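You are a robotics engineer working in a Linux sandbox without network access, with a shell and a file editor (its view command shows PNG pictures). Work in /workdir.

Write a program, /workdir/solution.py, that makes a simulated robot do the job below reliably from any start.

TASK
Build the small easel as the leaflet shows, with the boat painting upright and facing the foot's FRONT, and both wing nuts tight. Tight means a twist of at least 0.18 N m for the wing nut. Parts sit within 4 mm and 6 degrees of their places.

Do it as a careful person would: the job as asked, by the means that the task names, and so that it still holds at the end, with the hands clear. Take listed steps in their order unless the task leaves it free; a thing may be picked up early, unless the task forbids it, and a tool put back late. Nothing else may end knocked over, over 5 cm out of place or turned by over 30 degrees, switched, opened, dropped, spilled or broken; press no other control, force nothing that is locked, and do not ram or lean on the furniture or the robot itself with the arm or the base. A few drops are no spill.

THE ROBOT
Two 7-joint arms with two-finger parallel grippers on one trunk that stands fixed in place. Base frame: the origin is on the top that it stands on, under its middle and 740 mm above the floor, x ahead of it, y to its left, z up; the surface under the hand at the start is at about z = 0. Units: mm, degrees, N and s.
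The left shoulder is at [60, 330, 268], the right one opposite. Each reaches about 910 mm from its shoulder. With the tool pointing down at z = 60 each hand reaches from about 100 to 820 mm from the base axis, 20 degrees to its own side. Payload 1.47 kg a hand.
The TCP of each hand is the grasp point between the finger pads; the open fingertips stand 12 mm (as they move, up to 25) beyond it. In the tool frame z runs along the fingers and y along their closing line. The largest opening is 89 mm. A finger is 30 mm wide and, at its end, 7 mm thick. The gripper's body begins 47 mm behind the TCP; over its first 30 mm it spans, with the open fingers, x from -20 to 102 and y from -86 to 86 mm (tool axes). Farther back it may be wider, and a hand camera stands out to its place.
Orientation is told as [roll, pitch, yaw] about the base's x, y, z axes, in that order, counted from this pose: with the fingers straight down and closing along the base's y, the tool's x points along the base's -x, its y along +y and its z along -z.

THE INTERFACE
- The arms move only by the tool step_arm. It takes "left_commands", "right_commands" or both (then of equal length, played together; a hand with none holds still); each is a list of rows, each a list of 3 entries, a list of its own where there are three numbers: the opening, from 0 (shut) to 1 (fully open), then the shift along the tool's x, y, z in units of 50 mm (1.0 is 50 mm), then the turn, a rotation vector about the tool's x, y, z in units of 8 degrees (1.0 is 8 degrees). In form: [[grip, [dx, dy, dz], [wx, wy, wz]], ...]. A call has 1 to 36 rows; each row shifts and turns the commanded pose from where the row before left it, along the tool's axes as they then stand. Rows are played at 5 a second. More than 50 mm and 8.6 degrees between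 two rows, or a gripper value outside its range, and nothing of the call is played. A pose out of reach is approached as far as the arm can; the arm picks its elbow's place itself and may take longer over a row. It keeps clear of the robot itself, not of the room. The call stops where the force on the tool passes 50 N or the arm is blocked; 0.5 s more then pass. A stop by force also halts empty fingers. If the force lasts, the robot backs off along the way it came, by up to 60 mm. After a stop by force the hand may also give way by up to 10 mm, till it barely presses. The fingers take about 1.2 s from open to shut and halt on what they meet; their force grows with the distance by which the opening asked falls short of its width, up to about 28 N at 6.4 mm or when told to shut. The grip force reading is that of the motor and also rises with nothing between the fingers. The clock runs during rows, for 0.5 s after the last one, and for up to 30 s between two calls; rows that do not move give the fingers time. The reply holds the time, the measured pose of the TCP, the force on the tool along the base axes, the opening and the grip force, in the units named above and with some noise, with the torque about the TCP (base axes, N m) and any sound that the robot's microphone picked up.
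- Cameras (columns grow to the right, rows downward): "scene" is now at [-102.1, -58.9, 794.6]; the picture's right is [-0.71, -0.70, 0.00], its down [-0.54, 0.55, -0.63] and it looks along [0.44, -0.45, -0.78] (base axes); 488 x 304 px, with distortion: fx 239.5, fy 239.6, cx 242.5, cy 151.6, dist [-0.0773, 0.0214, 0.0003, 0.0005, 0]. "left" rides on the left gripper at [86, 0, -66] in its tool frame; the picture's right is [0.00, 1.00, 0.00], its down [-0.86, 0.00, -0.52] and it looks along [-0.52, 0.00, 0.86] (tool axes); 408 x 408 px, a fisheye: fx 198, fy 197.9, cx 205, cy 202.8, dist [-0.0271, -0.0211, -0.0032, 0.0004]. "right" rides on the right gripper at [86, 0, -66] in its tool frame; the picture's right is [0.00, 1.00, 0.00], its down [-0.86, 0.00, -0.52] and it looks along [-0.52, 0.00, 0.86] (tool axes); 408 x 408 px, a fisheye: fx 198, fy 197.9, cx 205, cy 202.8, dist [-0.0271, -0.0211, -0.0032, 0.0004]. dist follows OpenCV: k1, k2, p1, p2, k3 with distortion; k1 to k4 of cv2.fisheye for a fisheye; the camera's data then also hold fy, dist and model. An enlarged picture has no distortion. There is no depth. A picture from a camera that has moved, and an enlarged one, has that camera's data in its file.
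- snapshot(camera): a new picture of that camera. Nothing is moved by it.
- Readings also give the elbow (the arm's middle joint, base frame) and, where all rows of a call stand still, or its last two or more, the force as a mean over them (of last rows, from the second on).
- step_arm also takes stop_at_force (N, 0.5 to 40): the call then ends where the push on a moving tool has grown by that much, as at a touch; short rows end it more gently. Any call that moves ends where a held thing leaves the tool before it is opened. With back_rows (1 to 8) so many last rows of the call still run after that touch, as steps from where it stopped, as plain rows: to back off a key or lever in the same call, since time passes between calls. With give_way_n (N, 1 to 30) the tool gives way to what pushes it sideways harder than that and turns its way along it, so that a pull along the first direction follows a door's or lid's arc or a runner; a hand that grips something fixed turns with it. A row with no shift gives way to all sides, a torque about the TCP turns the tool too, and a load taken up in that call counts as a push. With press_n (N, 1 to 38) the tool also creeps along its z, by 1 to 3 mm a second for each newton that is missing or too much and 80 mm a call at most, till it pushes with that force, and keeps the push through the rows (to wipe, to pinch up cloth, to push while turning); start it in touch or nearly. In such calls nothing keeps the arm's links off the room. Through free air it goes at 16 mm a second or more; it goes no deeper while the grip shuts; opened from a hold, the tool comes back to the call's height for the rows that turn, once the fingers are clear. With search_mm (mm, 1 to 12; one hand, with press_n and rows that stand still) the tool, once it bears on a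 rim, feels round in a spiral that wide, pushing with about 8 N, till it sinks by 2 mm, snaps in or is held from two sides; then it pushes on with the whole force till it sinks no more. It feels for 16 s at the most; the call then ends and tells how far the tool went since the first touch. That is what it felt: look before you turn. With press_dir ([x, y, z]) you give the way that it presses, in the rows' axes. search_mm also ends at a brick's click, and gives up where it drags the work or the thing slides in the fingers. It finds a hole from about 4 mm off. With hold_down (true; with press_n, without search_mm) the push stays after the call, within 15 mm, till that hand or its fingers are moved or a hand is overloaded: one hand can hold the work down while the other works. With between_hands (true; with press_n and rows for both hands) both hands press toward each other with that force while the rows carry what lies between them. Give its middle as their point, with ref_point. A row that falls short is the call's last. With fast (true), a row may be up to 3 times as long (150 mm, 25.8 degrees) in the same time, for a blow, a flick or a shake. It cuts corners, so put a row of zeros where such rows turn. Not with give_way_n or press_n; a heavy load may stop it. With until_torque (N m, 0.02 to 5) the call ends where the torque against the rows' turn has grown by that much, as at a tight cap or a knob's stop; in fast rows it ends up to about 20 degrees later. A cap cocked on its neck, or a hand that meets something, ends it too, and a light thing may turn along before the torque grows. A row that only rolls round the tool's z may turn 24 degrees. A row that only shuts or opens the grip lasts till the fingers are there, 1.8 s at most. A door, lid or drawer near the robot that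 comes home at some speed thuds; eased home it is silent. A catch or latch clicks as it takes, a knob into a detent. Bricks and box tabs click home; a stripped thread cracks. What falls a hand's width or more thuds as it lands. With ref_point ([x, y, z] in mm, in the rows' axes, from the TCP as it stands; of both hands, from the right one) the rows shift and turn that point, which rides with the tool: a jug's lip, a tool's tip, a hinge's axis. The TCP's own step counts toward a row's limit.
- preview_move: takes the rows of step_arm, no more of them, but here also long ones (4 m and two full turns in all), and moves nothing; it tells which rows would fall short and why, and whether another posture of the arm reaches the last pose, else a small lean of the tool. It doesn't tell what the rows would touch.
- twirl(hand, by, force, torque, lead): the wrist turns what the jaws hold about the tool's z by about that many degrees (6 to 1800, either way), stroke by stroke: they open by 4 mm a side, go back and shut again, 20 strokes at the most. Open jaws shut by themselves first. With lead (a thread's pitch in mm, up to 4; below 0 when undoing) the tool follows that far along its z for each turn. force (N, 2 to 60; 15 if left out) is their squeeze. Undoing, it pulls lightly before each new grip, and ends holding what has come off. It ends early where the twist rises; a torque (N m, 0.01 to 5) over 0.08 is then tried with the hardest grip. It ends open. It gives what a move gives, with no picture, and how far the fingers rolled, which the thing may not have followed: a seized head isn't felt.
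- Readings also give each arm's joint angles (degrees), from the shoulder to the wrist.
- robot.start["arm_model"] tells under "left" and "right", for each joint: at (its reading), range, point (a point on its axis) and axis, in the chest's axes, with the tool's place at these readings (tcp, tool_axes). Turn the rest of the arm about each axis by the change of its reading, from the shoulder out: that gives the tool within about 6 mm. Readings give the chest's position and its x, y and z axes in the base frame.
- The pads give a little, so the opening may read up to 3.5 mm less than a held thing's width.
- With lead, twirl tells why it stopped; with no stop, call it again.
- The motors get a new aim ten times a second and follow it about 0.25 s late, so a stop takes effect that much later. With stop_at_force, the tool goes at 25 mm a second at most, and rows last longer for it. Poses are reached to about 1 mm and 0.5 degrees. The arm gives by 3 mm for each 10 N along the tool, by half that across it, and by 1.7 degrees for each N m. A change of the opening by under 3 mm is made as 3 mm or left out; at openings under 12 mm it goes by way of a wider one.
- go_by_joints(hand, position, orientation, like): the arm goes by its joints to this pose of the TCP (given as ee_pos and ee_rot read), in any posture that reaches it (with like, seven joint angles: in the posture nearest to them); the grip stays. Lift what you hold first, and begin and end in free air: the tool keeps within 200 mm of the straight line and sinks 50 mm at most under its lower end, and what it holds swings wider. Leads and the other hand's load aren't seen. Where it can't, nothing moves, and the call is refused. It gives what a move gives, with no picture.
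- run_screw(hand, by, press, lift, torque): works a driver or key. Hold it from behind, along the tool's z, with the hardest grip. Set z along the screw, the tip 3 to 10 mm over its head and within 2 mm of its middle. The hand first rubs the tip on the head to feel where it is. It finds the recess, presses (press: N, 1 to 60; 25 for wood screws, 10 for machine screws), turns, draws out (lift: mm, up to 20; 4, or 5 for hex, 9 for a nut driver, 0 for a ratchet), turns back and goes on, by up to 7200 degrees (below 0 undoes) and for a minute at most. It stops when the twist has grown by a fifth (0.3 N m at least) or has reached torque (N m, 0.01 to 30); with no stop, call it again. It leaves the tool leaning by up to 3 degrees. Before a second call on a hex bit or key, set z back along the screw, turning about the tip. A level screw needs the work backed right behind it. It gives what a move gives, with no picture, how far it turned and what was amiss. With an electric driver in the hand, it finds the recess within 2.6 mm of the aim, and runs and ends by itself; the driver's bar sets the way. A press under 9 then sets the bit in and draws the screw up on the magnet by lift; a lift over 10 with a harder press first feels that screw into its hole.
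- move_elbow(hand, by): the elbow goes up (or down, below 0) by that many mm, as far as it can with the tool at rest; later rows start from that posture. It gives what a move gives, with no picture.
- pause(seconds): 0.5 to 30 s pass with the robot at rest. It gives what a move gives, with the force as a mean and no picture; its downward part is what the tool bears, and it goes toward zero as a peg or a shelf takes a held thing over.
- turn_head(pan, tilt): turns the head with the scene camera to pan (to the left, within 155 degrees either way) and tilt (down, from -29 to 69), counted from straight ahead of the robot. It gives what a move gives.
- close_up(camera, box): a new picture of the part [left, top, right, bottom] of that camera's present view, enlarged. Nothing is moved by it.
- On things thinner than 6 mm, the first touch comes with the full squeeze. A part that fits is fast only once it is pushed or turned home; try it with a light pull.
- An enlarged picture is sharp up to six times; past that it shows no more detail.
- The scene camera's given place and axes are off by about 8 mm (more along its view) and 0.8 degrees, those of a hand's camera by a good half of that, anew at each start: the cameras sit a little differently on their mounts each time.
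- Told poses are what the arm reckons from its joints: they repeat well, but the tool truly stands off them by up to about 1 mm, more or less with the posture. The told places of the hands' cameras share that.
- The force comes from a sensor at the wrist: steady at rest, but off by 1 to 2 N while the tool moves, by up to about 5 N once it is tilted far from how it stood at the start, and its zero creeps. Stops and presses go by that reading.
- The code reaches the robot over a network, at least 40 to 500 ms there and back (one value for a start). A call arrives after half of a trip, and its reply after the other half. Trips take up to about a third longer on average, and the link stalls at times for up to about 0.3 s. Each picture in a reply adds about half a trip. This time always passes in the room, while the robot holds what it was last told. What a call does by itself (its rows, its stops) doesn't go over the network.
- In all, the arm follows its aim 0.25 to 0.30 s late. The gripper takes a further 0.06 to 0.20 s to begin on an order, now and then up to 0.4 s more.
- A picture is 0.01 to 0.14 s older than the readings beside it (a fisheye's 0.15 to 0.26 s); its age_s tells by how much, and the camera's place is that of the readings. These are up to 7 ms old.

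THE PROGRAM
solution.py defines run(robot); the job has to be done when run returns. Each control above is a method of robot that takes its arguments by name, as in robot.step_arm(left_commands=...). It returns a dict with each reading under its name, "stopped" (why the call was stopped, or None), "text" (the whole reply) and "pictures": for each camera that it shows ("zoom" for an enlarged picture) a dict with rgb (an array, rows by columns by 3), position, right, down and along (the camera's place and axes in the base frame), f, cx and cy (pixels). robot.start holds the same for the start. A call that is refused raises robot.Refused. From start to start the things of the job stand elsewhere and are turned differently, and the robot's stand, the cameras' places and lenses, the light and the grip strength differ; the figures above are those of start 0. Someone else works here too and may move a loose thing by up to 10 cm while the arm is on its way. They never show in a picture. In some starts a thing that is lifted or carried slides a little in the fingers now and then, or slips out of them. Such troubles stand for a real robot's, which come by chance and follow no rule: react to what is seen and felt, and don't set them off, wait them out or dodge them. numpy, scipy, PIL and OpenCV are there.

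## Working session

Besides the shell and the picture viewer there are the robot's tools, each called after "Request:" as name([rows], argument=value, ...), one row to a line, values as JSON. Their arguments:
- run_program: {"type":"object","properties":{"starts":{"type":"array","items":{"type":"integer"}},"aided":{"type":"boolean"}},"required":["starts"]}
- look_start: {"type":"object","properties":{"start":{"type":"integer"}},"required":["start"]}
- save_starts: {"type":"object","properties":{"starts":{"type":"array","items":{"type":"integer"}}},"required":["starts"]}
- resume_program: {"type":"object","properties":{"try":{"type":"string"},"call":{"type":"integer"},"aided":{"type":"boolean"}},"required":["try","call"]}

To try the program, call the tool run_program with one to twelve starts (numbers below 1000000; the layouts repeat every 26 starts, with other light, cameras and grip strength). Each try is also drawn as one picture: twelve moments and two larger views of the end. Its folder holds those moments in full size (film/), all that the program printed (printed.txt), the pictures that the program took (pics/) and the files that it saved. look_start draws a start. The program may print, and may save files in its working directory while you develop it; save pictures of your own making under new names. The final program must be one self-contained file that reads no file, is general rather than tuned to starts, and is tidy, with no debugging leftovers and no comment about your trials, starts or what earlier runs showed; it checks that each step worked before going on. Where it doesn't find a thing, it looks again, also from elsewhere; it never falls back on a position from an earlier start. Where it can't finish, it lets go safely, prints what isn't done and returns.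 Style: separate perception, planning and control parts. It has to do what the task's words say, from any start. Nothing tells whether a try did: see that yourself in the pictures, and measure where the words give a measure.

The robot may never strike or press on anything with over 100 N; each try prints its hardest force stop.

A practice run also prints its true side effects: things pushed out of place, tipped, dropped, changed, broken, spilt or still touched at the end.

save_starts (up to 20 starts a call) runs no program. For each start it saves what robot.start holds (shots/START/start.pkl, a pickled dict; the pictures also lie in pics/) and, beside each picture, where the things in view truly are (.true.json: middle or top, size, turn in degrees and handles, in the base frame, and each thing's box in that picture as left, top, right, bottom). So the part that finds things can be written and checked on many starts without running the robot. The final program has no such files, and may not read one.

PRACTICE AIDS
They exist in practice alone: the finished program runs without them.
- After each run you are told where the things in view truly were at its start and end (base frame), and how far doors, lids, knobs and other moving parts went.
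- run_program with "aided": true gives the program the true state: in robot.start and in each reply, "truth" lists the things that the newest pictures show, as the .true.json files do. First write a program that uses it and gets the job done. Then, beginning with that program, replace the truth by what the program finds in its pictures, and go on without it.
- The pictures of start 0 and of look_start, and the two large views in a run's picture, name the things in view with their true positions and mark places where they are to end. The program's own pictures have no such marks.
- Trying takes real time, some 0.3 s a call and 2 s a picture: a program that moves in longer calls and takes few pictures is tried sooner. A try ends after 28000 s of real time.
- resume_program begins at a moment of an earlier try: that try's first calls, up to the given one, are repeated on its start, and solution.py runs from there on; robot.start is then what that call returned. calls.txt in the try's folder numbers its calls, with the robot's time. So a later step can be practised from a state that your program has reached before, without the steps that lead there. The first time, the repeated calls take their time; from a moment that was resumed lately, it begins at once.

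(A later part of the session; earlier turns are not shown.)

```bash
cd /workdir/dev; cat src/i_worker2.py src/j_job.py
```

```text
# ======================================================================================
# Control, part 3: looking round for the things
# ======================================================================================

class Scout(Worker):
    """Finds out where everything is, at the start and again after a setback."""

    TALLEST, TALLEST_LOOSE = 275, 135
    AREA = box(-30, 1050, -1150, 450, 0, 0)
    ROUNDS = [(450, 500, -12, (-30, 0, 35, 65)), (210, 480, 10, (80, 35, -10)), (620, 450, 0, (-42, -17, 8, 33, 58))]
    SEARCHES = [((LEAFLET,), 0.2), (WOODEN, 0.35), ((HOLDER,), 0.12), ((PAINTING,), 0), ((NUT,), 0.2), ((CUP,), 0.2)]

    def __init__(self, robot):
        super().__init__(robot)
        self.calibrated = False
        self.asides = itertools.cycle((0, 9, -6))
        self.overviews = []
        self.portraits = {}
        self.columns = self.planner.trunk[:3]

    def survey(self):
        """Look over the table from above, round by round, till nothing is missing; each time from a little elsewhere."""
        if not self.overviews and self.arm.glide(raised(self.arm.tool, 40), stop_at_force=15):
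            raise Setback('the hand met something on its way up')
        self.planner.expect_unknown(0 if self.calibrated else self.TALLEST)
        self.overviews = []
        self.arm.jaws(WIDEST)
        aside = next(self.asides)
        for number, (reach, distance, slant, bearings) in enumerate(self.ROUNDS):
            for way in np.add(bearings, aside):
                target = (self.arm.chain.shoulder + apply(turn(Z, way), reach * X)) * [1, 1, 0]
                if self.visit(target, distance, [slant], bearings=way + np.array([180, 160, 200])):
                    self.overviews += self.pictures()
            if not number:
                self.forget_what_moved()
                known = list(self.scene) if self.calibrated else []
                self.planner.expect_unknown(self.TALLEST_LOOSE if self.calibrated else self.TALLEST)
            for kinds, least in self.SEARCHES:
                self.search(kinds, least, known)
            if not self.scene.missing():
                break
        if {LEAFLET, FOOT, HOLDER, PAINTING} - set(self.scene.steps_left()[:1]) & set(self.scene.missing()):
            lacking = ', '.join(kind.name for kind in self.scene.missing())
            if not self.scene.of_kind(PAINTING):
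                self.scene[:] = [thing for thing in self.scene if thing.kind is not HOLDER]
            raise Setback(f'not in sight: {lacking}')
        self.planner.expect_unknown(0)
        if not self.calibrated:
            self.calibrate()
        self.refine()
        self.planner.extend_ground()

    def portray(self, things):
        """A wide and a close picture from high above the first of the things."""
        if not self.visit(things[0].middle * [1, 1, 0], 460, (-20, 0, 15, -35)):
            return []
        views = self.pictures(np.vstack([thing.corners for thing in things]))
        self.overviews.append(views[0])
        return views

    def look_round(self, corners, distance, sides, wide=True):
        """Slanting pictures of the room between the corners, from each of the sides that the arm can get to."""
        views = []
        for side in sides:
            if self.visit((corners.min(0) + corners.max(0)) / 2, distance, (50, 35), bearings=side + np.array([0, -20, 20])):
                views += self.pictures(corners, wide=wide)
        return views

    def forget_what_moved(self):
        for thing in [thing for thing in self.scene if thing.kind is not LEAFLET and thing.place is None]:
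            fit = locate(thing, self.overviews, self.scene, 2.5)
            if fit.support < thing.kind.least_support or apart(fit.pose, thing.pose)[0] > 4:
                print('doubtful', thing.kind.name, round(fit.support, 2))  # DEV
                fit = locate(thing, self.portray([thing]), self.scene, 5)
                if fit.support > thing.kind.least_support:
                    self.scene.move(thing, fit.pose)
                elif thing.kind is not FOOT or not any(other.place is not None for other in self.scene):
                    self.scene.remove(thing)

    def candidates(self, kinds, least, known):
        if kinds == [PAINTING]:
            return [Guess(PAINTING, 0, *apply(holder.pose, along * X)[:2], bearing(holder.pose[:3, 0]), 1.0, IN_HOLDER)
                    for holder in self.scene.of_kind(HOLDER) for along in (0, -20, 20)]
        screens = [(thing.kind.shape, thing.pose) for thing in self.scene
                   if thing not in known and (thing.middle[2] > 40 or thing.kind is FOOT)]
        table = TableMap(self.overviews, self.AREA, screens + [(Shape.of(self.columns), np.eye(4))], known)
        if not self.calibrated:
            return sorted((guess for kind in kinds for guess in table.guesses(kind, least)), key=lambda guess: -guess.score)
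        guesses = [guess for kind in kinds for guess in table.guesses(kind, least / 2, lifts=(0, 26))]
        for guess in guesses:
            guess.score *= min(1, 1 - self.planner.beyond(guess.thing().middle) / 250)
        return sorted((guess for guess in guesses if guess.score > least / 2), key=lambda guess: -guess.score)

    def search(self, kinds, least, known):
        """Look closely at the likeliest spots for the missing ones of the kinds, which may have fallen onto the known things."""
        kinds = [kind for kind in kinds if kind in self.scene.missing()]
        guesses = self.candidates(kinds, least, known) if kinds else []
        misses = 0
        while misses < 4:
            beneath = known + self.scene.of_kind(HOLDER) * (kinds == [PAINTING])
            taken = self.columns.at(np.eye(4), 20) + self.planner.things(beneath)[1:]
            first = next((guess for guess in guesses if guess.kind in self.scene.missing() and not guess.overlaps(taken)), None)
            if first is None:
                return
            near = [guess for guess in guesses if guess.kind in self.scene.missing() and guess.overlaps(first.boxes)
                    and not guess.overlaps(taken)]
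            rivals = [guess for guess in near if guess.score > 0.6 * first.score][:10]
            views = self.portray([guess.thing() for guess in rivals])
            thing = self.identify(rivals, views)
            if thing:
                self.scene.append(thing)
                self.portraits[thing] = views
            else:
                guesses = [guess for guess in guesses if guess not in near]
                misses += 1

    def identify(self, rivals, views):
        if rivals[0].kind is LEAFLET:
            found = leaflet_near(rivals[0].thing(), self.overviews)
            return None if found is None else Thing(LEAFLET, found, ROUGH)
        if self.calibrated and rivals[0].kind not in (HOLDER, PAINTING):
            guessed = rivals[0].thing()
            ways = [way for way in rivals[0].yaw + np.array([70, 290, 190, 110, 250, 10])
                    if self.planner.beyond(guessed.middle - apply(turn(Z, way), 250 * X)) < 80]
            sides = self.look_round(np.vstack([guessed.corners - 20, guessed.corners + 20]), 330, ways[:3], wide=False)
            keep('fallen', views + sides, [(KINDS.index(g.kind), g.rest, g.x, g.y, g.yaw, g.score, g.height) for g in rivals])  # DEV
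            thing = recognise_fallen(rivals, views[1:] + sides, self.scene)
            note('fallen', rivals[0].kind.name, rivals[0].score, len(sides), thing and (thing.middle.round(), thing.pose[2, :3].round(2)))  # DEV
        else:
            thing = recognise(rivals, views, self.scene)
        if thing and thing.kind is PAINTING:
            for side in (0, -1, 1):
                if side and self.visit(thing.middle, 430, (35, 25), bearings=bearing(side * thing.pose[:3, 1]) + np.array([0, -30, 30, -55, 55])):
                    self.overviews += self.pictures()
                in_front = picture_faces_front(thing.pose, self.overviews, self.scene)
                if in_front is not None:
                    return replace(thing, pose=thing.pose @ turn(Z, 0 if in_front else 180))
            return None
        return thing

    def calibrate(self):
        """Find how the camera sits on its mount, by looking at the foot from all round."""
        foot = self.scene.foot
        groups = []
        for slant, distance, count in ((31, 230, 4), (0, 230, 1), (52, 260, 2)):
            for sector in np.arange(count) * 360 / count:
                if self.visit(foot.middle, distance, [slant], bearings=sector + np.linspace(0, 200 / count, 5)):
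                    groups.append(self.pictures(foot.corners, wide=False))
        found = calibrate(FOOT.shape, foot.pose, groups)
        if found is None:
            raise Setback('the camera could not be checked against the foot')
        self.arm.mount, foot.pose = found
        foot.doubt = 0.5
        self.calibrated = True

    def refine(self):
        """Measure the newly found things again in their pictures, now with the camera's true place."""
        for view in self.overviews + sum(self.portraits.values(), []):
            view.mount = self.arm.mount
        for thing in [thing for thing in self.scene if thing.doubt >= ROUGH]:
            if thing.kind is LEAFLET:
                found = leaflet_near(thing, self.overviews)
                if found is not None:
                    thing.pose, thing.doubt = found, 5.0
            else:
                rise = IN_HOLDER * (thing.kind is PAINTING) - thing.kind.lowest(thing.pose)
                thing.pose, thing.doubt = raised(thing.kind.level(thing.pose), rise), 1.5
                thing.pose = measure(thing, self.portraits[thing], self.scene, 7).pose


# ======================================================================================
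# The job: the leaflet's steps
# ======================================================================================

ATTEMPTS = 8
LAST_ROLL = 85
TIGHT = 0.3
ASIDE = {RAIL: (60, 40, 25), UPRIGHT: (40, 25), LEDGE: (85, 60, 40), PAINTING: (40, 25), CLAMP: (85, 60, 40),
         HEAD_RAIL: (75, 55, 35), NUT: (40, 25), CUP: (40, 25, 15)}
SOCKET_SHAPES = {UPRIGHT: make_upright().shape.drop_edges(lambda x, y, z: z < 160)}


class Builder(Scout):
    """Puts the easel together, part by part."""

    def __init__(self, robot):
        super().__init__(robot)
        self.tight = []

    def sockets(self, kind, place):
        """The built things that a part goes onto, each with the point of it that the part meets first."""
        if kind in (RAIL, UPRIGHT):
            points = along_x((-SPAN, SPAN), 55, 28) if kind is RAIL else [place[:3, 3] + 22 * Z]
            return [(self.scene.foot, np.array(points))]
        if kind in (PAINTING, CUP):
            ledge, = self.scene.built(LEDGE)
            points = along_x((-SPAN, SPAN), -3, 12) if kind is PAINTING else [(place[0, 3], -3, 12)]
            return [(ledge, np.array(points))]
        return [(upright, np.array([(0, 0, 222)])) for upright in self.scene.built(UPRIGHT)
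                if kind is not NUT or upright.place[0, 3] == place[0, 3]]

    def aim(self, place, target):
        """Look at the sockets from both sides, the part in hand, and tell the pose that the part is to take."""
        arm, kind = self.arm, self.held.kind
        sockets = self.sockets(kind, place)
        turned = pose(axes=(inverse(self.scene.foot.pose) @ target)[:3, :3])
        entry = kind.waiting(target) @ self.hold.tool
        obstacles = self.planner.obstacles([self.held])
        spots = [apply(host.pose, point) + box_corners(box(-20, 20, -20, 20, -20, 14)) for host, points in sockets for point in points]
        views = []
        for side in (1, -1):
            for offset, rise in itertools.product(ASIDE[kind], (10, -8)):
                aside = raised(entry, rise) @ shift(y=side * offset)
                way = line(arm.tool, aside)
                if (self.planner.tool_room(way, self.bulk, obstacles).min() > 3
                        and self.planner.can_follow(way, arm.posture, obstacles) is not None):
                    self.glide(aside)
                    views += self.pictures(*spots, wide=False)
                    break
        self.glide(entry)
        views = views or self.pictures(*spots, wide=False)
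        seen = []
        for host, points in sockets:
            pivot = pose(apply(host.pose, points).mean(0))
            shape = SOCKET_SHAPES.get(host.kind, host.kind.shape)
            fit = fit_shape(shape, host.pose, views, [2.5, 2.5, 1, 0.3, 0.3, 0.8], pivot, self.scene.around(host, self.held))
            note('socket', host, fit, views, pivot, shape)  # DEV
            if fit.support < 0.4:
                raise Setback(f'the {host.kind.name} is not where it was')
            seen += list(apply(fit.pose, points))
            self.scene.move(host, host.kind.level(fit.pose))
        meant = np.vstack([apply(np.eye(4) if host.place is None else host.place, points) for host, points in sockets])
        if len(seen) == 2:
            yaw = bearing(seen[1] - seen[0]) - bearing(meant[1] - meant[0])
        else:
            yaw = bearing((sockets[0][0] if kind is not NUT else self.scene.foot).pose[:3, 0])
        frame = pose(np.mean(seen, 0)) @ turn(Z, yaw) @ pose(-meant.mean(0))
        return frame @ place @ turned

    def prepare(self):
        """Move whatever lies awkwardly for the steps to come."""
        for _ in range(8):
            transfer = self.planner.preparation()
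            if transfer is None:
                break
            with self.wary_of(transfer):
                self.move(transfer)

    @contextlib.contextmanager
    def wary_of(self, transfer):
        """If the transfer fails, make the planner a little shy of its grasp."""
        ends = [T @ transfer.grasp.tool for T in (transfer.thing.pose, transfer.target)]
        try:
            yield
        except Setback:
            self.planner.shunned += [(tool, 0.45) for tool in ends]
            raise

    def build_in(self, kind):
        if not self.scene.loose(kind):
            raise Setback(f'no loose {kind.name} is in sight')
        transfer = self.planner.next_fitting(kind)
        if transfer is None or transfer.cost > Planner.AWKWARD:
            self.prepare()
            transfer = self.planner.next_fitting(kind)
        if transfer is None:
            raise Setback(f'the arm has no way to fit the {kind.name}')
        thing, place = transfer.thing, nearest_place(self.scene, kind, transfer.target)
        note('plan', kind.name, transfer.grasp.cost, transfer.cost, transfer.opening, transfer.hover.round(), transfer.entry.round())  # DEV
        with self.wary_of(transfer):
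            self.take(transfer)
            self.travel(transfer.entry)
            target = self.aim(place, transfer.target)
            self.measure_hold()
            idle_torque = self.arm.torque[2]
            self.lower(target)
        if kind is NUT:
            centre = apply(self.arm.aim, inverse(self.hold.tool)[:3, 3] * [1, 0, 1])
            target = pose((*centre[:2], target[2, 3])) @ turn(Z, bearing(thing.pose[:3, 0]))
        thing.pose, thing.place, thing.doubt = target, place, 0.5
        self.held = None
        if kind is NUT:
            self.fasten(thing, idle_torque)
        self.release(42 if kind is NUT else 8)
        self.confirm(thing)

    def lower(self, target):
        """Lower the held part onto its seat; where it lands on a rim instead, feel round in a spiral."""
        arm, kind = self.arm, self.held.kind
        across = unit(arm.tool[:3, 1] * [1, 1, 0])
        height = kind.travel + 4
        self.way_out = [raised(target, kind.travel + 22) @ self.hold.tool, kind.waiting(target) @ self.hold.tool]
        self.glide(self.way_out[0])
        for k in range(12):
            ahead, aside = np.sqrt(k) * np.array([np.cos(2.4 * k), np.sin(2.4 * k)]) * kind.play
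            tried = pose(ahead * np.cross(across, Z) + aside * across) @ target @ turn(Z, 0.3 * ((k + 1) % 3 - 1))
            seat = tried @ self.hold.tool
            arm.hold_at(raised(seat, height))
            stopped = arm.glide(raised(seat, -4), step=5, stop_at_force=6)
            arm.rest()
            self.check_hold()
            left = arm.tool[2, 3] - seat[2, 3]
            note('down', pose_twist(inverse(target) @ self.held.pose), arm.force, arm.torque, bool(stopped))  # DEV
            if left < min(4, kind.travel / 2):
                self.glide(raised(arm.aim, arm.tool[2, 3] - arm.aim[2, 3]))
                self.measure_hold()
                return
            self.glide(raised(arm.aim, 4))
            if kind is UPRIGHT and abs(left - kind.travel) < 5:
                # The touch tells how far down the tenon reaches, so that the picture can tell how it has swung.
                self.hold, left = replace(self.hold, tool=raised(self.hold.tool, left - kind.travel)), kind.travel
                self.measure_hold(SWINGS)
            else:
                self.measure_hold()
            height = left + 4
        raise Setback(f'the {kind.name} does not go down into its place')

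    def fasten(self, nut, idle_torque):
        """Run the gripped nut down its stud, half a turn at a time, and tighten it."""
        for _ in range(24):
            if self.arm.roll > LAST_ROLL - 10:
                self.grip_anew(nut)
            if self.turn_on(nut) and self.tighten(nut, idle_torque):
                self.tight.append(nut)
                return
        raise Setback('a wing nut does not come tight')

    def screw(self, nut, angle):
        """Reckon where a nut is after it was turned clockwise by the angle."""
        lowest = (self.scene.foot.pose @ nut.place)[2, 3] - THREAD
        nut.pose = raised(nut.pose @ turn(Z, -angle), max(-PITCH * angle / 360, lowest - nut.pose[2, 3]))

    def turn_on(self, nut):
        """Turn the gripped nut as far as the wrist goes; tells whether it came to bear before that."""
        arm = self.arm
        axis, roll = pose(nut.pose[:3, 3]), arm.roll
        angles = np.linspace(0, LAST_ROLL - roll, int((LAST_ROLL - roll) / 8) + 2)[1:]
        stopped = arm.follow([axis @ turn(Z, -angle) @ inverse(axis) @ arm.aim for angle in angles], press_n=3, until_torque=0.07)
        self.screw(nut, arm.roll - roll)
        note('stroke', arm.tool[2, 3] - (nut.pose @ NUT.grasps[0].tool)[2, 3], arm.force, arm.torque, arm.roll, bool(stopped))  # DEV
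        return bool(stopped)

    def grip_anew(self, nut):
        """Let go of the nut, turn back by half a turn and grip its wings again, a little higher if the hub was caught."""
        arm = self.arm
        arm.jaws(46)
        upright = pose(nut.pose[:3, 3] + (NUT.grasps[0].tool[2, 3] + 0.8) * Z, TOOL_DOWN)
        tool = upright @ turn(Z, bearing(-X) - bearing(arm.aim[:3, 0]))
        arm.aim = raised(arm.aim, arm.tool[2, 3] - arm.aim[2, 3])
        if arm.follow([tool @ turn(Z, -angle) for angle in range(0, 181, 20)]):
            raise Setback('the fingers met something beside the wing nut')
        for _ in range(3):
            arm.jaws(0)
            if abs(arm.opening - NUT.grasps[0].width) < 2.5:
                return
            note('hub', arm.opening)  # DEV
            arm.jaws(46)
            nut.pose = raised(nut.pose, 2)
            self.glide(raised(arm.aim, 2))
        raise Setback('the wings of the nut are not between the fingers')

    def tighten(self, nut, idle_torque):
        """Turn the nut on in small steps, pressing down so that the easel stays put; tells whether it came tight."""
        arm = self.arm
        arm.aim, roll, twist = arm.tool, arm.roll, 0
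        arm.play([arm.row()] * 6, press_n=10)
        while twist < TIGHT and arm.roll < roll + 60 and not arm.follow([arm.aim @ turn(Z, 2.5)]):
            arm.rest()
            twist = arm.torque[2] - idle_torque
            note('tighten', arm.force, arm.torque, arm.roll, arm.opening)  # DEV
        self.screw(nut, arm.roll - roll)
        arm.aim = raised(arm.aim, arm.tool[2, 3] - arm.aim[2, 3] - 0.3 * arm.force[2])
        self.glide(raised(arm.aim, 3))
        return twist >= TIGHT

    def refasten(self, nut):
        """Take hold again of a nut that was left slack on its stud, and fasten it."""
        transfer = self.planner.regripping(nut)
        if transfer is None:
            raise Setback('the arm has no way to a slack wing nut')
        self.reach_round(transfer)
        idle_torque = self.arm.torque[2]
        self.arm.jaws(0)
        nut.pose, nut.doubt = pose((*self.arm.aim[:2, 3], nut.pose[2, 3])) @ turn(Z, bearing(self.arm.aim[:3, 0])), 0.5
        self.fasten(nut, idle_torque)
        self.release(42)

    def confirm(self, part):
        """See that a part which was just let go has stayed in its place; if in doubt, look from all round."""
        placed = part.pose
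        seen = self.sight(part, self.arm.tool[:3, 3])
        (distance, angle), part.pose = apart(placed, part.pose), placed
        note('confirm', seen, distance, angle)  # DEV
        if not seen or distance > 3:
            self.inspect_easel()

    def inspect_easel(self):
        """Look at the easel from all round, and count as built just those parts that are seen in their places."""
        scene, foot = self.scene, self.scene.foot
        due = [Thing(kind, foot.pose @ place, 0.5, place) for kind in scene.steps_left()[:1] if kind in scene.missing()
               for place in scene.free_places(kind)]
        built = scene.with_riders(foot)
        self.arm.jaws(WIDEST)
        sides = bearing(foot.pose[:3, 1]) + np.array([45, 135, 225, 315])
        views = self.look_round(np.vstack([part.corners for part in built + due]), 380, sides)
        keep('inspect', views)  # DEV
        fit = measure(foot, views, scene, 4)
        if fit.support < 0.5:
            raise Setback('the easel is not where it was')
        scene.move(foot, FOOT.level(fit.pose))
        astray = []
        for part in [part for part in built if part is not foot] + due:
            seen = seen_in_place(part, views, scene, 0.65 if part in due else 0.35)
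            if seen is not None:
                part.pose = foot.pose @ part.place if part.kind is UPRIGHT else seen
                scene += [part] * (part in due)
            elif part in built:
                scene.remove(part)
                astray.append(part.kind.name)
        self.tight = [nut for nut in self.tight if nut.pose[2, 3] < (foot.pose @ nut.place)[2, 3] - THREAD / 2]
        if astray:
            raise Setback('out of place: ' + ', '.join(astray))

    def slack_nuts(self):
        return [nut for nut in self.scene.built(NUT) if nut not in self.tight]

    def work(self):
        """Do what is left of the job, from whatever state a setback has left."""
        self.free_hands()
        self.survey()
        if len(self.scene.with_riders(self.scene.foot)) > 1 or self.scene.missing():
            self.inspect_easel()
        for nut in self.slack_nuts():
            self.refasten(nut)
        self.prepare()
        for kind in self.scene.steps_left():
            self.build_in(kind)
        self.inspect_easel()
        if self.undone():
            raise Setback('the last look shows work left to do')

    def undone(self):
        return ([f'the {kind.name} is not fitted' for kind in self.scene.steps_left()]
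                + ['a wing nut is not tight' for _ in self.slack_nuts()])


def run(robot):
    robot = Spy(robot)  # DEV
    builder = Builder(robot)
    _B[0] = builder  # DEV
    for _ in range(ATTEMPTS):
        try:
            builder.work()
            break
        except (Setback, robot.Refused) as trouble:
            print(f'Setback: {trouble}.')
            note('SETBACK', trouble, builder.arm.readings['stopped'], builder.arm.tool[:3, 3], builder.arm.opening)  # DEV
    else:
        with contextlib.suppress(Setback, robot.Refused):
            builder.free_hands()
    undone = builder.undone()
    print('Not done: ' + '; '.join(undone) + '.' if undone else 'The easel is built, and both wing nuts are tight.')
```

```bash
cd /workdir/dev; cat src/f_kinematics.py; sed -n 1,270p src/g_planning.py
```

```text
# ======================================================================================
# Planning, part 1: the arm's kinematics
# ======================================================================================

class Chain:
    """Forward and inverse kinematics of one arm, for many postures at once."""

    def __init__(self, readings, hand):
        model = readings['arm_model'][hand]
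        chest = pose(readings['chest position'], np.array(readings['chest axes']).T)
        self.reference = np.array(model['at'], float)
        self.limits = np.array(model['range'], float)
        self.points = apply(chest, model['point'])
        self.axes = unit(np.array(model['axis']) @ chest[:3, :3].T)
        tool_axes = Rotation.from_matrix(np.array(model['tool_axes']).T).as_matrix()
        self.tool = chest @ pose(model['tcp'], tool_axes)
        self.skew = np.array([np.cross(np.eye(3), axis) for axis in self.axes])
        self.shoulder = self.points[1]
        self.side = np.sign(self.axes[0, 2])

    def forward(self, postures):
        """The tool's poses, and each joint's place and axis."""
        angles = np.radians(np.atleast_2d(postures) - self.reference)
        count = len(angles)
        R, t = np.tile(np.eye(3), (count, 1, 1)), np.zeros((count, 3))
        places, axes = np.empty((2, count, 7, 3))
        for k, (point, skew) in enumerate(zip(self.points, self.skew)):
            places[:, k], axes[:, k] = R @ point + t, R @ self.axes[k]
            a = angles[:, k, None, None]
            R = R @ (np.eye(3) + np.sin(a) * skew + (1 - np.cos(a)) * (skew @ skew))
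            t = places[:, k] - R @ point
        tools = np.tile(np.eye(4), (count, 1, 1))
        tools[:, :3, :3], tools[:, :3, 3] = R @ self.tool[:3, :3], R @ self.tool[:3, 3] + t
        return tools, places, axes

    def solve(self, goals, seeds, rounds=40):
        """Postures near the seeds that reach the goals, the third joint kept; and which ones do."""
        q = np.atleast_2d(seeds).astype(float)
        goals = np.broadcast_to(goals, (len(q), 4, 4))
        error = np.zeros((len(q), 6))
        busy = np.arange(len(q))
        for _ in range(rounds):
            tools, places, axes = self.forward(q[busy])
            twist = Rotation.from_matrix(goals[busy, :3, :3] @ tools[:, :3, :3].transpose(0, 2, 1)).as_rotvec()
            error[busy] = np.c_[(goals[busy, :3, 3] - tools[:, :3, 3]) / 300, twist]
            J = np.concatenate([np.cross(axes, tools[:, None, :3, 3] - places) / 300, axes], 2)
            J[:, 2] = 0
            size = np.linalg.norm(error[busy], axis=1)
            damping = (1e-4 + 0.05 * size ** 2)[:, None, None] * np.eye(6)
            step = J @ np.linalg.solve(J.transpose(0, 2, 1) @ J + damping, error[busy, :, None])
            q[busy] += np.degrees(np.clip(step[..., 0], -0.5, 0.5))
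            busy = busy[size > 1e-4]
            if not len(busy):
                break
        return q, np.linalg.norm(error, axis=1) < 1e-3

    def links(self, postures):
        """The room that the links take; their housings and struts stand out to one side."""
        _, places, axes = self.forward(postures)
        shoulder, elbow, wrist = places[:, 1], places[:, 3], places[:, 5]
        upper, fore = (axes[:, k] * np.sign(np.sum(axes[:, k] * way, 1))[:, None]
                       for k, way in ((2, elbow - shoulder), (4, wrist - elbow)))
        inward = axes * self.side
        waist, knee, strut = shoulder + 135 * upper, wrist - 245 * fore, -68 * inward[:, 3]
        links = [(shoulder, shoulder + 75 * inward[:, 1]), (waist, waist - 60 * inward[:, 1]), (waist, shoulder + 250 * upper),
                 (elbow, elbow + strut), (elbow + strut, knee + strut), (knee + strut, knee), (knee, wrist),
                 (wrist - 110 * fore, wrist - 42 * inward[:, 5])]
        return capsules(*(np.concatenate(ends) for ends in zip(*links)), 48)

    def roll(self, posture):
        """The last joint's angle, counted so that it rises as the tool turns about its z."""
        tools, _, axes = self.forward(posture)
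        return posture[6] * np.sign(axes[0, 6] @ tools[0, :3, 2])

    def slack(self, postures):
        """How far each posture is from the nearest joint limit, the elbow's aside."""
        return np.delete(np.minimum(postures - self.limits[:, 0], self.limits[:, 1] - postures), 3, -1).min(-1)

    def seeds(self, goals, swivel=0.0):
        """Rough elbow-up postures for the goals, with the wrist bent either way."""
        goals = np.reshape(goals, (-1, 4, 4))
        wrists = goals[:, :3, 3] - 247 * goals[:, :3, 2] - self.shoulder
        side = self.side
        q = np.tile([0.0, 10, swivel, 100, 0, 60, 0], (len(goals), 1))
        q[:, 0] = side * np.degrees(np.arctan2(wrists[:, 1], wrists[:, 0])) - swivel
        span = np.clip(np.linalg.norm(wrists, axis=1), 150, 635)
        q[:, 3] = 157 - 2 * np.degrees(np.arcsin(span / 650)) + 46
        q[:, 1] = 100 - np.degrees(np.arcsin(np.clip(wrists[:, 2] / span, -1, 1))) - 0.55 * q[:, 3]
        _, _, axes = self.forward(q)
        forearm, hinge, aim = side * axes[:, 4], axes[:, 5], goals[:, :3, 2]
        q[:, 4] = side * np.degrees(np.arctan2(np.sum(aim * hinge, 1), np.sum(aim * np.cross(hinge, forearm), 1)))
        q[:, 5] = np.degrees(np.arccos(np.clip(np.sum(aim * forearm, 1), -1, 1)))
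        other = q.copy()
        other[:, 4] -= 180 * np.where(q[:, 4] > 0, 1, -1)
        other[:, 5] *= -1
        q = np.stack([q, other], 1).reshape(-1, 7)
        left = self.forward(q)[0][:, :3, :3].transpose(0, 2, 1) @ np.repeat(goals[:, :3, :3], 2, 0)
        q[:, 6] = side * np.degrees(np.arctan2(left[:, 1, 0], left[:, 0, 0]))
        return q

    def postures(self, goals, swivel=0.0):
        """For each goal two postures, and which of them reach it."""
        goals = np.reshape(goals, (-1, 4, 4))
        q, reached = self.solve(np.repeat(goals, 2, 0), self.seeds(goals, swivel))
        return ((q + 180) % 360 - 180).reshape(-1, 2, 7), reached.reshape(-1, 2)


# ======================================================================================
# Planning, part 2: free ways, grasps and places to look from
# ======================================================================================

TABLE = Boxes.of([box(-2000, 2000, -2000, 2000, -100, 0)])
PARKED = np.array([-25.0, -30, 0, 105, 0, 105, -25])
HOVER = 55
SWIVELS = (0, 35, -35, 65, -65)
LIFT = 45
# The poses in which the left hand holds a long part by its end, to roll it over.
CLUTCHES = [pose((335, 55, 190), np.c_[Z, -X, -Y]) @ turn(Z, roll) for roll in range(0, 360, 90)]


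def raised(T, height):
    return shift(z=height) @ T


def line(A, B, step=8.0):
    """Poses along the straight way between two poses."""
    distance, angle = apart(A, B)
    return np.array([between(A, B, share) for share in np.linspace(0, 1, int(max(distance / step, angle / 4)) + 2)])


def trunk_boxes(working, idle):
    """What the working arm must not meet of the robot: its own pedestal, the head's mast and the parked arm."""
    pedestals = [box(x - 22, x + 22, y - 22, y + 22, 0, z + 20) for x, y, z in (working.shoulder, idle.shoulder)]
    parked = idle.links(PARKED) + hand_boxes(WIDEST).at(idle.forward(PARKED)[0])
    return Boxes.of(pedestals + [box(-10, 10, -10, 10, 0, 900)], radius=42) + parked.at(np.eye(4), 22)


def nearest_place(scene, kind, T):
    return min(scene.free_places(kind), key=lambda place: apart(scene.foot.pose @ place, T)[0])


def letting_go(kind, grasp, target):
    """The tool's pose for leaving a thing in the target pose.

    A wing nut that was taken from the side is left tipped on its rim, from where it falls upright.
    """
    tool = target @ grasp.tool
    if kind is not NUT or tool[2, 2] < -0.4:
        return tool
    rim = pose(target[:3, 3] + 8.5 * tool[:3, 2])
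    return rim @ turn(np.cross(Z, tool[:3, 2]), 32) @ inverse(rim) @ tool


@dataclass
class Transfer:
    """How to bring a thing to a target pose: the grasp, the jaws' opening round it, and the postures over both ends.

    Without an `entry` posture the thing is not lifted but pulled over the table.
    """

    thing: Thing
    target: np.ndarray
    grasp: Grasp
    opening: float
    hover: np.ndarray
    entry: np.ndarray
    cost: float


@dataclass
class Outlook:
    """A part's turn in a rehearsal: a planner for the scene as it would be then, the part's double in it, and the cost."""

    planner: 'Planner'
    double: Thing
    cost: float

    def cost_from(self, T, moved=None):
        """The cost of building the part in if it, or another thing of the scene, lay in this pose."""
        scene = self.planner.scene
        moved = moved or self.double
        before = [thing.pose for thing in scene]
        scene.move(moved, T)
        transfer = self.planner.fitting(self.double)
        for thing, earlier in zip(scene, before):
            thing.pose = earlier
        return transfer.cost if transfer else np.inf


class Planner:
    """Plans for one arm among the things on the table."""

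    SLACK = 14
    ROOM = 16
    FINGER_ROOM = 18
    AWKWARD = 8

    def __init__(self, chain, trunk, scene):
        self.chain, self.trunk, self.scene = chain, trunk, scene
        self.fog = Boxes.of([])
        self.known = {}
        self.shunned = []
        self.ground = np.vstack([ring(60, 0, *chain.shoulder[:2] * [1, side]) for side in (1, -1)])[:, :2]

    def among(self, scene):
        """A planner for the same arm at the same table, with other things on it."""
        planner = Planner(self.chain, self.trunk, scene)
        planner.ground = self.ground
        return planner

    def extend_ground(self):
        """The table is sure to reach from the robot's pedestals to wherever a thing has been seen on it."""
        points = np.vstack([self.ground] + [thing.corners[:, :2] for thing in self.scene])
        self.ground = points[ConvexHull(points).vertices]

    def beyond(self, points):
        """How far the points lie outside the sure part of the table."""
        borders = ConvexHull(self.ground).equations
        return (points[..., :2] @ borders[:, :2].T + borders[:, 2]).max(-1)

    def expect_unknown(self, height):
        """Keep off everything up to this height, all round the arm's pedestal, for what may stand there unseen."""
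        sides = [shift(*self.chain.shoulder[:2]) @ turn(Z, angle) for angle in range(0, 360, 90)]
        self.fog = Boxes.of([box(180, 2000, -2000, 2000, 0, height)] if height else []).at(sides)

    def things(self, without=()):
        """The boxes of the table, which comes first, and of the things."""
        return sum((thing.kind.shape.boxes.at(thing.pose, thing.doubt) for thing in self.scene if thing not in without), TABLE)

    def obstacles(self, without=()):
        return self.things(without) + self.fog

    def tool_room(self, tools, bulk, obstacles):
        """The room that is left round `bulk`, boxes that ride with the tool, at each of the poses."""
        return bulk.at(tools).gaps(obstacles + self.trunk).reshape(-1, len(bulk.radii)).min(1)

    def arm_room(self, postures, obstacles):
        """The room round the arm's links in each of the postures."""
        count = len(np.atleast_2d(postures))
        return self.chain.links(postures).gaps(obstacles + self.trunk[1:]).reshape(-1, count).min(0)

    def strain(self, postures):
        """A cost that grows toward the joints' limits, the stretched arm and the folded wrist."""
        q = np.atleast_2d(postures)
        excess = [45 - self.chain.slack(q), 0.5 * (q[:, 3] - 150), 45 - q[:, 3], q[:, 5] - 105, -35 - q[:, 5],
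                  0.5 * (np.abs(q[:, 4]) - 75), 0.6 * (22 - np.abs(q[:, 5])), 0.3 * np.abs(q[:, 2])]
        return (np.maximum(excess, 0) / 8).sum(0)

    def allowed(self, postures):
        q = np.atleast_2d(postures)
        return (self.chain.slack(q) > self.SLACK) & (q[:, 3] > 30) & (q[:, 3] < 177) & (q[:, 1] > -80) & (q[:, 5] < 132)

    def can_follow(self, tools, posture, obstacles):
        """The postures in which the arm follows the poses from about this one, or None if it can't."""
        q, reached = self.chain.solve(tools, np.tile(posture, (len(tools), 1)))
        steady = np.abs(np.diff(q, axis=0)).max(initial=0) < 25
        return q if reached.all() and steady and self.allowed(q).all() and self.arm_room(q, obstacles).min() > 0 else None

    def posture_for(self, tools, obstacles):
        """The easiest posture at the first pose from which the arm can follow all of them, and its strain."""
        best = None, np.inf
        for swivel in SWIVELS:
            options, reached = self.chain.postures(tools[0], swivel)
            ways = [self.can_follow(tools, posture, obstacles) for posture in options[reached]]
            best = min([best] + [(q[0], self.strain(q).max()) for q in ways if q is not None], key=lambda way: way[1])
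            if best[1] < self.AWKWARD or not (swivel or reached.any()):
                break
        return best

    def escape(self, tool, bulk, obstacles, posture=None):
        """The end of a short straight way out into free room, or None."""
        here = self.tool_room(tool, bulk, obstacles)[0]
        if here >= self.ROOM:
            return tool
        inward = unit((self.chain.shoulder - tool[:3, 3]) * [1, 1, 0])
        sideways = [unit(Z * rise + side) for rise in (0.7, 0.1) for side in ring(1, 0, count=12)]
        for direction in [Z, -tool[:3, 2], unit(Z + inward)] + sideways:
            tools = np.array([pose(direction * length) @ tool for length in range(0, 260, 5)])
            room = self.tool_room(tools, bulk, obstacles)
            free = np.argmax(room >= self.ROOM)
            if free and room[:free].min() > min(here - 0.5, 1.5):
                if posture is None or self.can_follow(tools[:free + 1], posture, TABLE) is not None:
                    return tools[free]
        return None

    def _waypoints(self, posture):
        """Postures with the tool higher up, nearer to the shoulder or farther off, and to either side."""
        tool = self.chain.forward(posture)[0][0]
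        reach = (tool[:3, 3] - self.chain.shoulder) * [1, 1, 0]
        steps = [*itertools.product((50, 110, 180, 260, 340), (0, 0.15, 0.35, -0.4), [0]),
                 *itertools.product((0, 120, 240), (0.03, 0.2), (-110, 110))]
        tools = np.array([pose(Z * rise - share * reach + aside * np.cross(Z, unit(reach))) @ tool for rise, share, aside in steps])
        q, ok = self.chain.solve(tools, np.tile(posture, (len(tools), 1)))
        return q[ok & self.allowed(q)]

    def route(self, start, goal, bulk, obstacles, laden):
        """Postures by way of which the arm gets from one posture to another, or None. A load is kept over the table."""
        nodes = np.vstack([start, goal, *map(self._waypoints, (start, goal, (start + goal) / 2))])
        tools = self.chain.forward(nodes)[0]
        places = tools[:, :3, 3]
        lengths = np.linalg.norm(nodes[:, None] - nodes, axis=2) + 0.3 * np.linalg.norm(places[:, None] - places, axis=2) + 15
        if laden:
            halfway = self.chain.forward((nodes[:, None] + nodes).reshape(-1, 7) / 2)[0][:, :3, 3].reshape(len(nodes), -1, 3)
            outside = np.maximum(self.beyond(halfway), np.add.outer(*[self.beyond(places) / 2] * 2))
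            lengths *= 1 + np.maximum(outside + 40, 0) / 40
        ends_room = self.tool_room(tools[:2], bulk, obstacles)

        def wanted(points):
            away = np.linalg.norm(points[:, None] - places[:2], axis=2)
            return np.minimum(np.minimum(ends_room - 1, 6) + 0.15 * away, self.ROOM).min(1)

        def free(a, b):
            count = int(np.abs(nodes[a] - nodes[b]) @ [12, 12, 6, 8, 4, 5, 2.5] / 22) + 3
            q = np.linspace(nodes[a], nodes[b], count)
            passed = self.chain.forward(q)[0]
            return ((self.tool_room(passed, bulk, obstacles) >= wanted(passed[:, :3, 3])).all()
                    and self.arm_room(q, obstacles).min() > min(0, self.arm_room(start, obstacles)[0] - 1))

        cramped = self.tool_room(tools, bulk, obstacles) < wanted(places)
        lengths[cramped] = lengths[:, cramped] = np.inf
        checked = set()
        for _ in range(600):
            total, before = dijkstra(lengths, indices=0, return_predecessors=True)
            if not np.isfinite(total[1]):
                break
            path = [1]
            while path[0]:
                path.insert(0, before[path[0]])
            for a, b in sorted(zip(path, path[1:]), key=min):
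                if (a, b) not in checked and not free(a, b):
                    lengths[a, b] = lengths[b, a] = np.inf
                    lengths[[a, b]] += 3
                    break
                checked.add((a, b))
            else:
                return nodes[path[1:]]
        return None

    def way(self, start, goal, bulk, obstacles, laden=False):
        """A whole way between two postures: a pose to leave by, postures to pass, and the last pose; or None."""
        ends = []
        for posture in (start, goal):
            tool = self.chain.forward(posture)[0][0]
            clear = self.escape(tool, bulk, obstacles, posture)
            clear = tool if clear is None else clear
            ends.append((tool, clear, self.chain.solve(clear, posture)[0][0]))
        postures = self.route(ends[0][2], ends[1][2], bulk, obstacles, laden)
        return None if postures is None else (ends[0][1], postures, ends[1][0])

    def _once(self, method, tool, obstacles, *more):
        """The method's result for this tool pose among these obstacles, worked out only once."""
        key = method.__name__, (tool.round(2) + 0).tobytes(), hash(obstacles.frames.tobytes() + obstacles.radii.tobytes())
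            self.known[key] = method(tool, obstacles, *more)

    def picking(self, tool, obstacles, width):
        """The jaws' opening, the posture over the thing and a cost for taking hold in this pose; None if it won't do."""
        if tool[2, 2] > -0.4:
            return None
        if self.tool_room(tool, hand_boxes(width), obstacles)[0] < 0.5:
            return None
        way = line(raised(tool, HOVER), tool)
        for narrowness, spare in enumerate((22, 14, 9, 6)):
            opening = min(width + spare, WIDEST)
            if self.tool_room(way, hand_boxes(opening), obstacles[1:]).min() > min(spare / 4, 3):
                posture, strain = self.posture_for(way, obstacles)
                return None if posture is None else (opening, posture, strain + narrowness + 12 * abs(tool[2, 1]))
        return None

    def placing(self, tool, obstacles, width, kind, target):
        """The posture over the target and a cost for letting go in this pose; None if it won't do."""
        opened = hand_boxes(min(width + 8, WIDEST))
        if self.tool_room(tool, opened, obstacles)[0] < 0.3:
            return None
```

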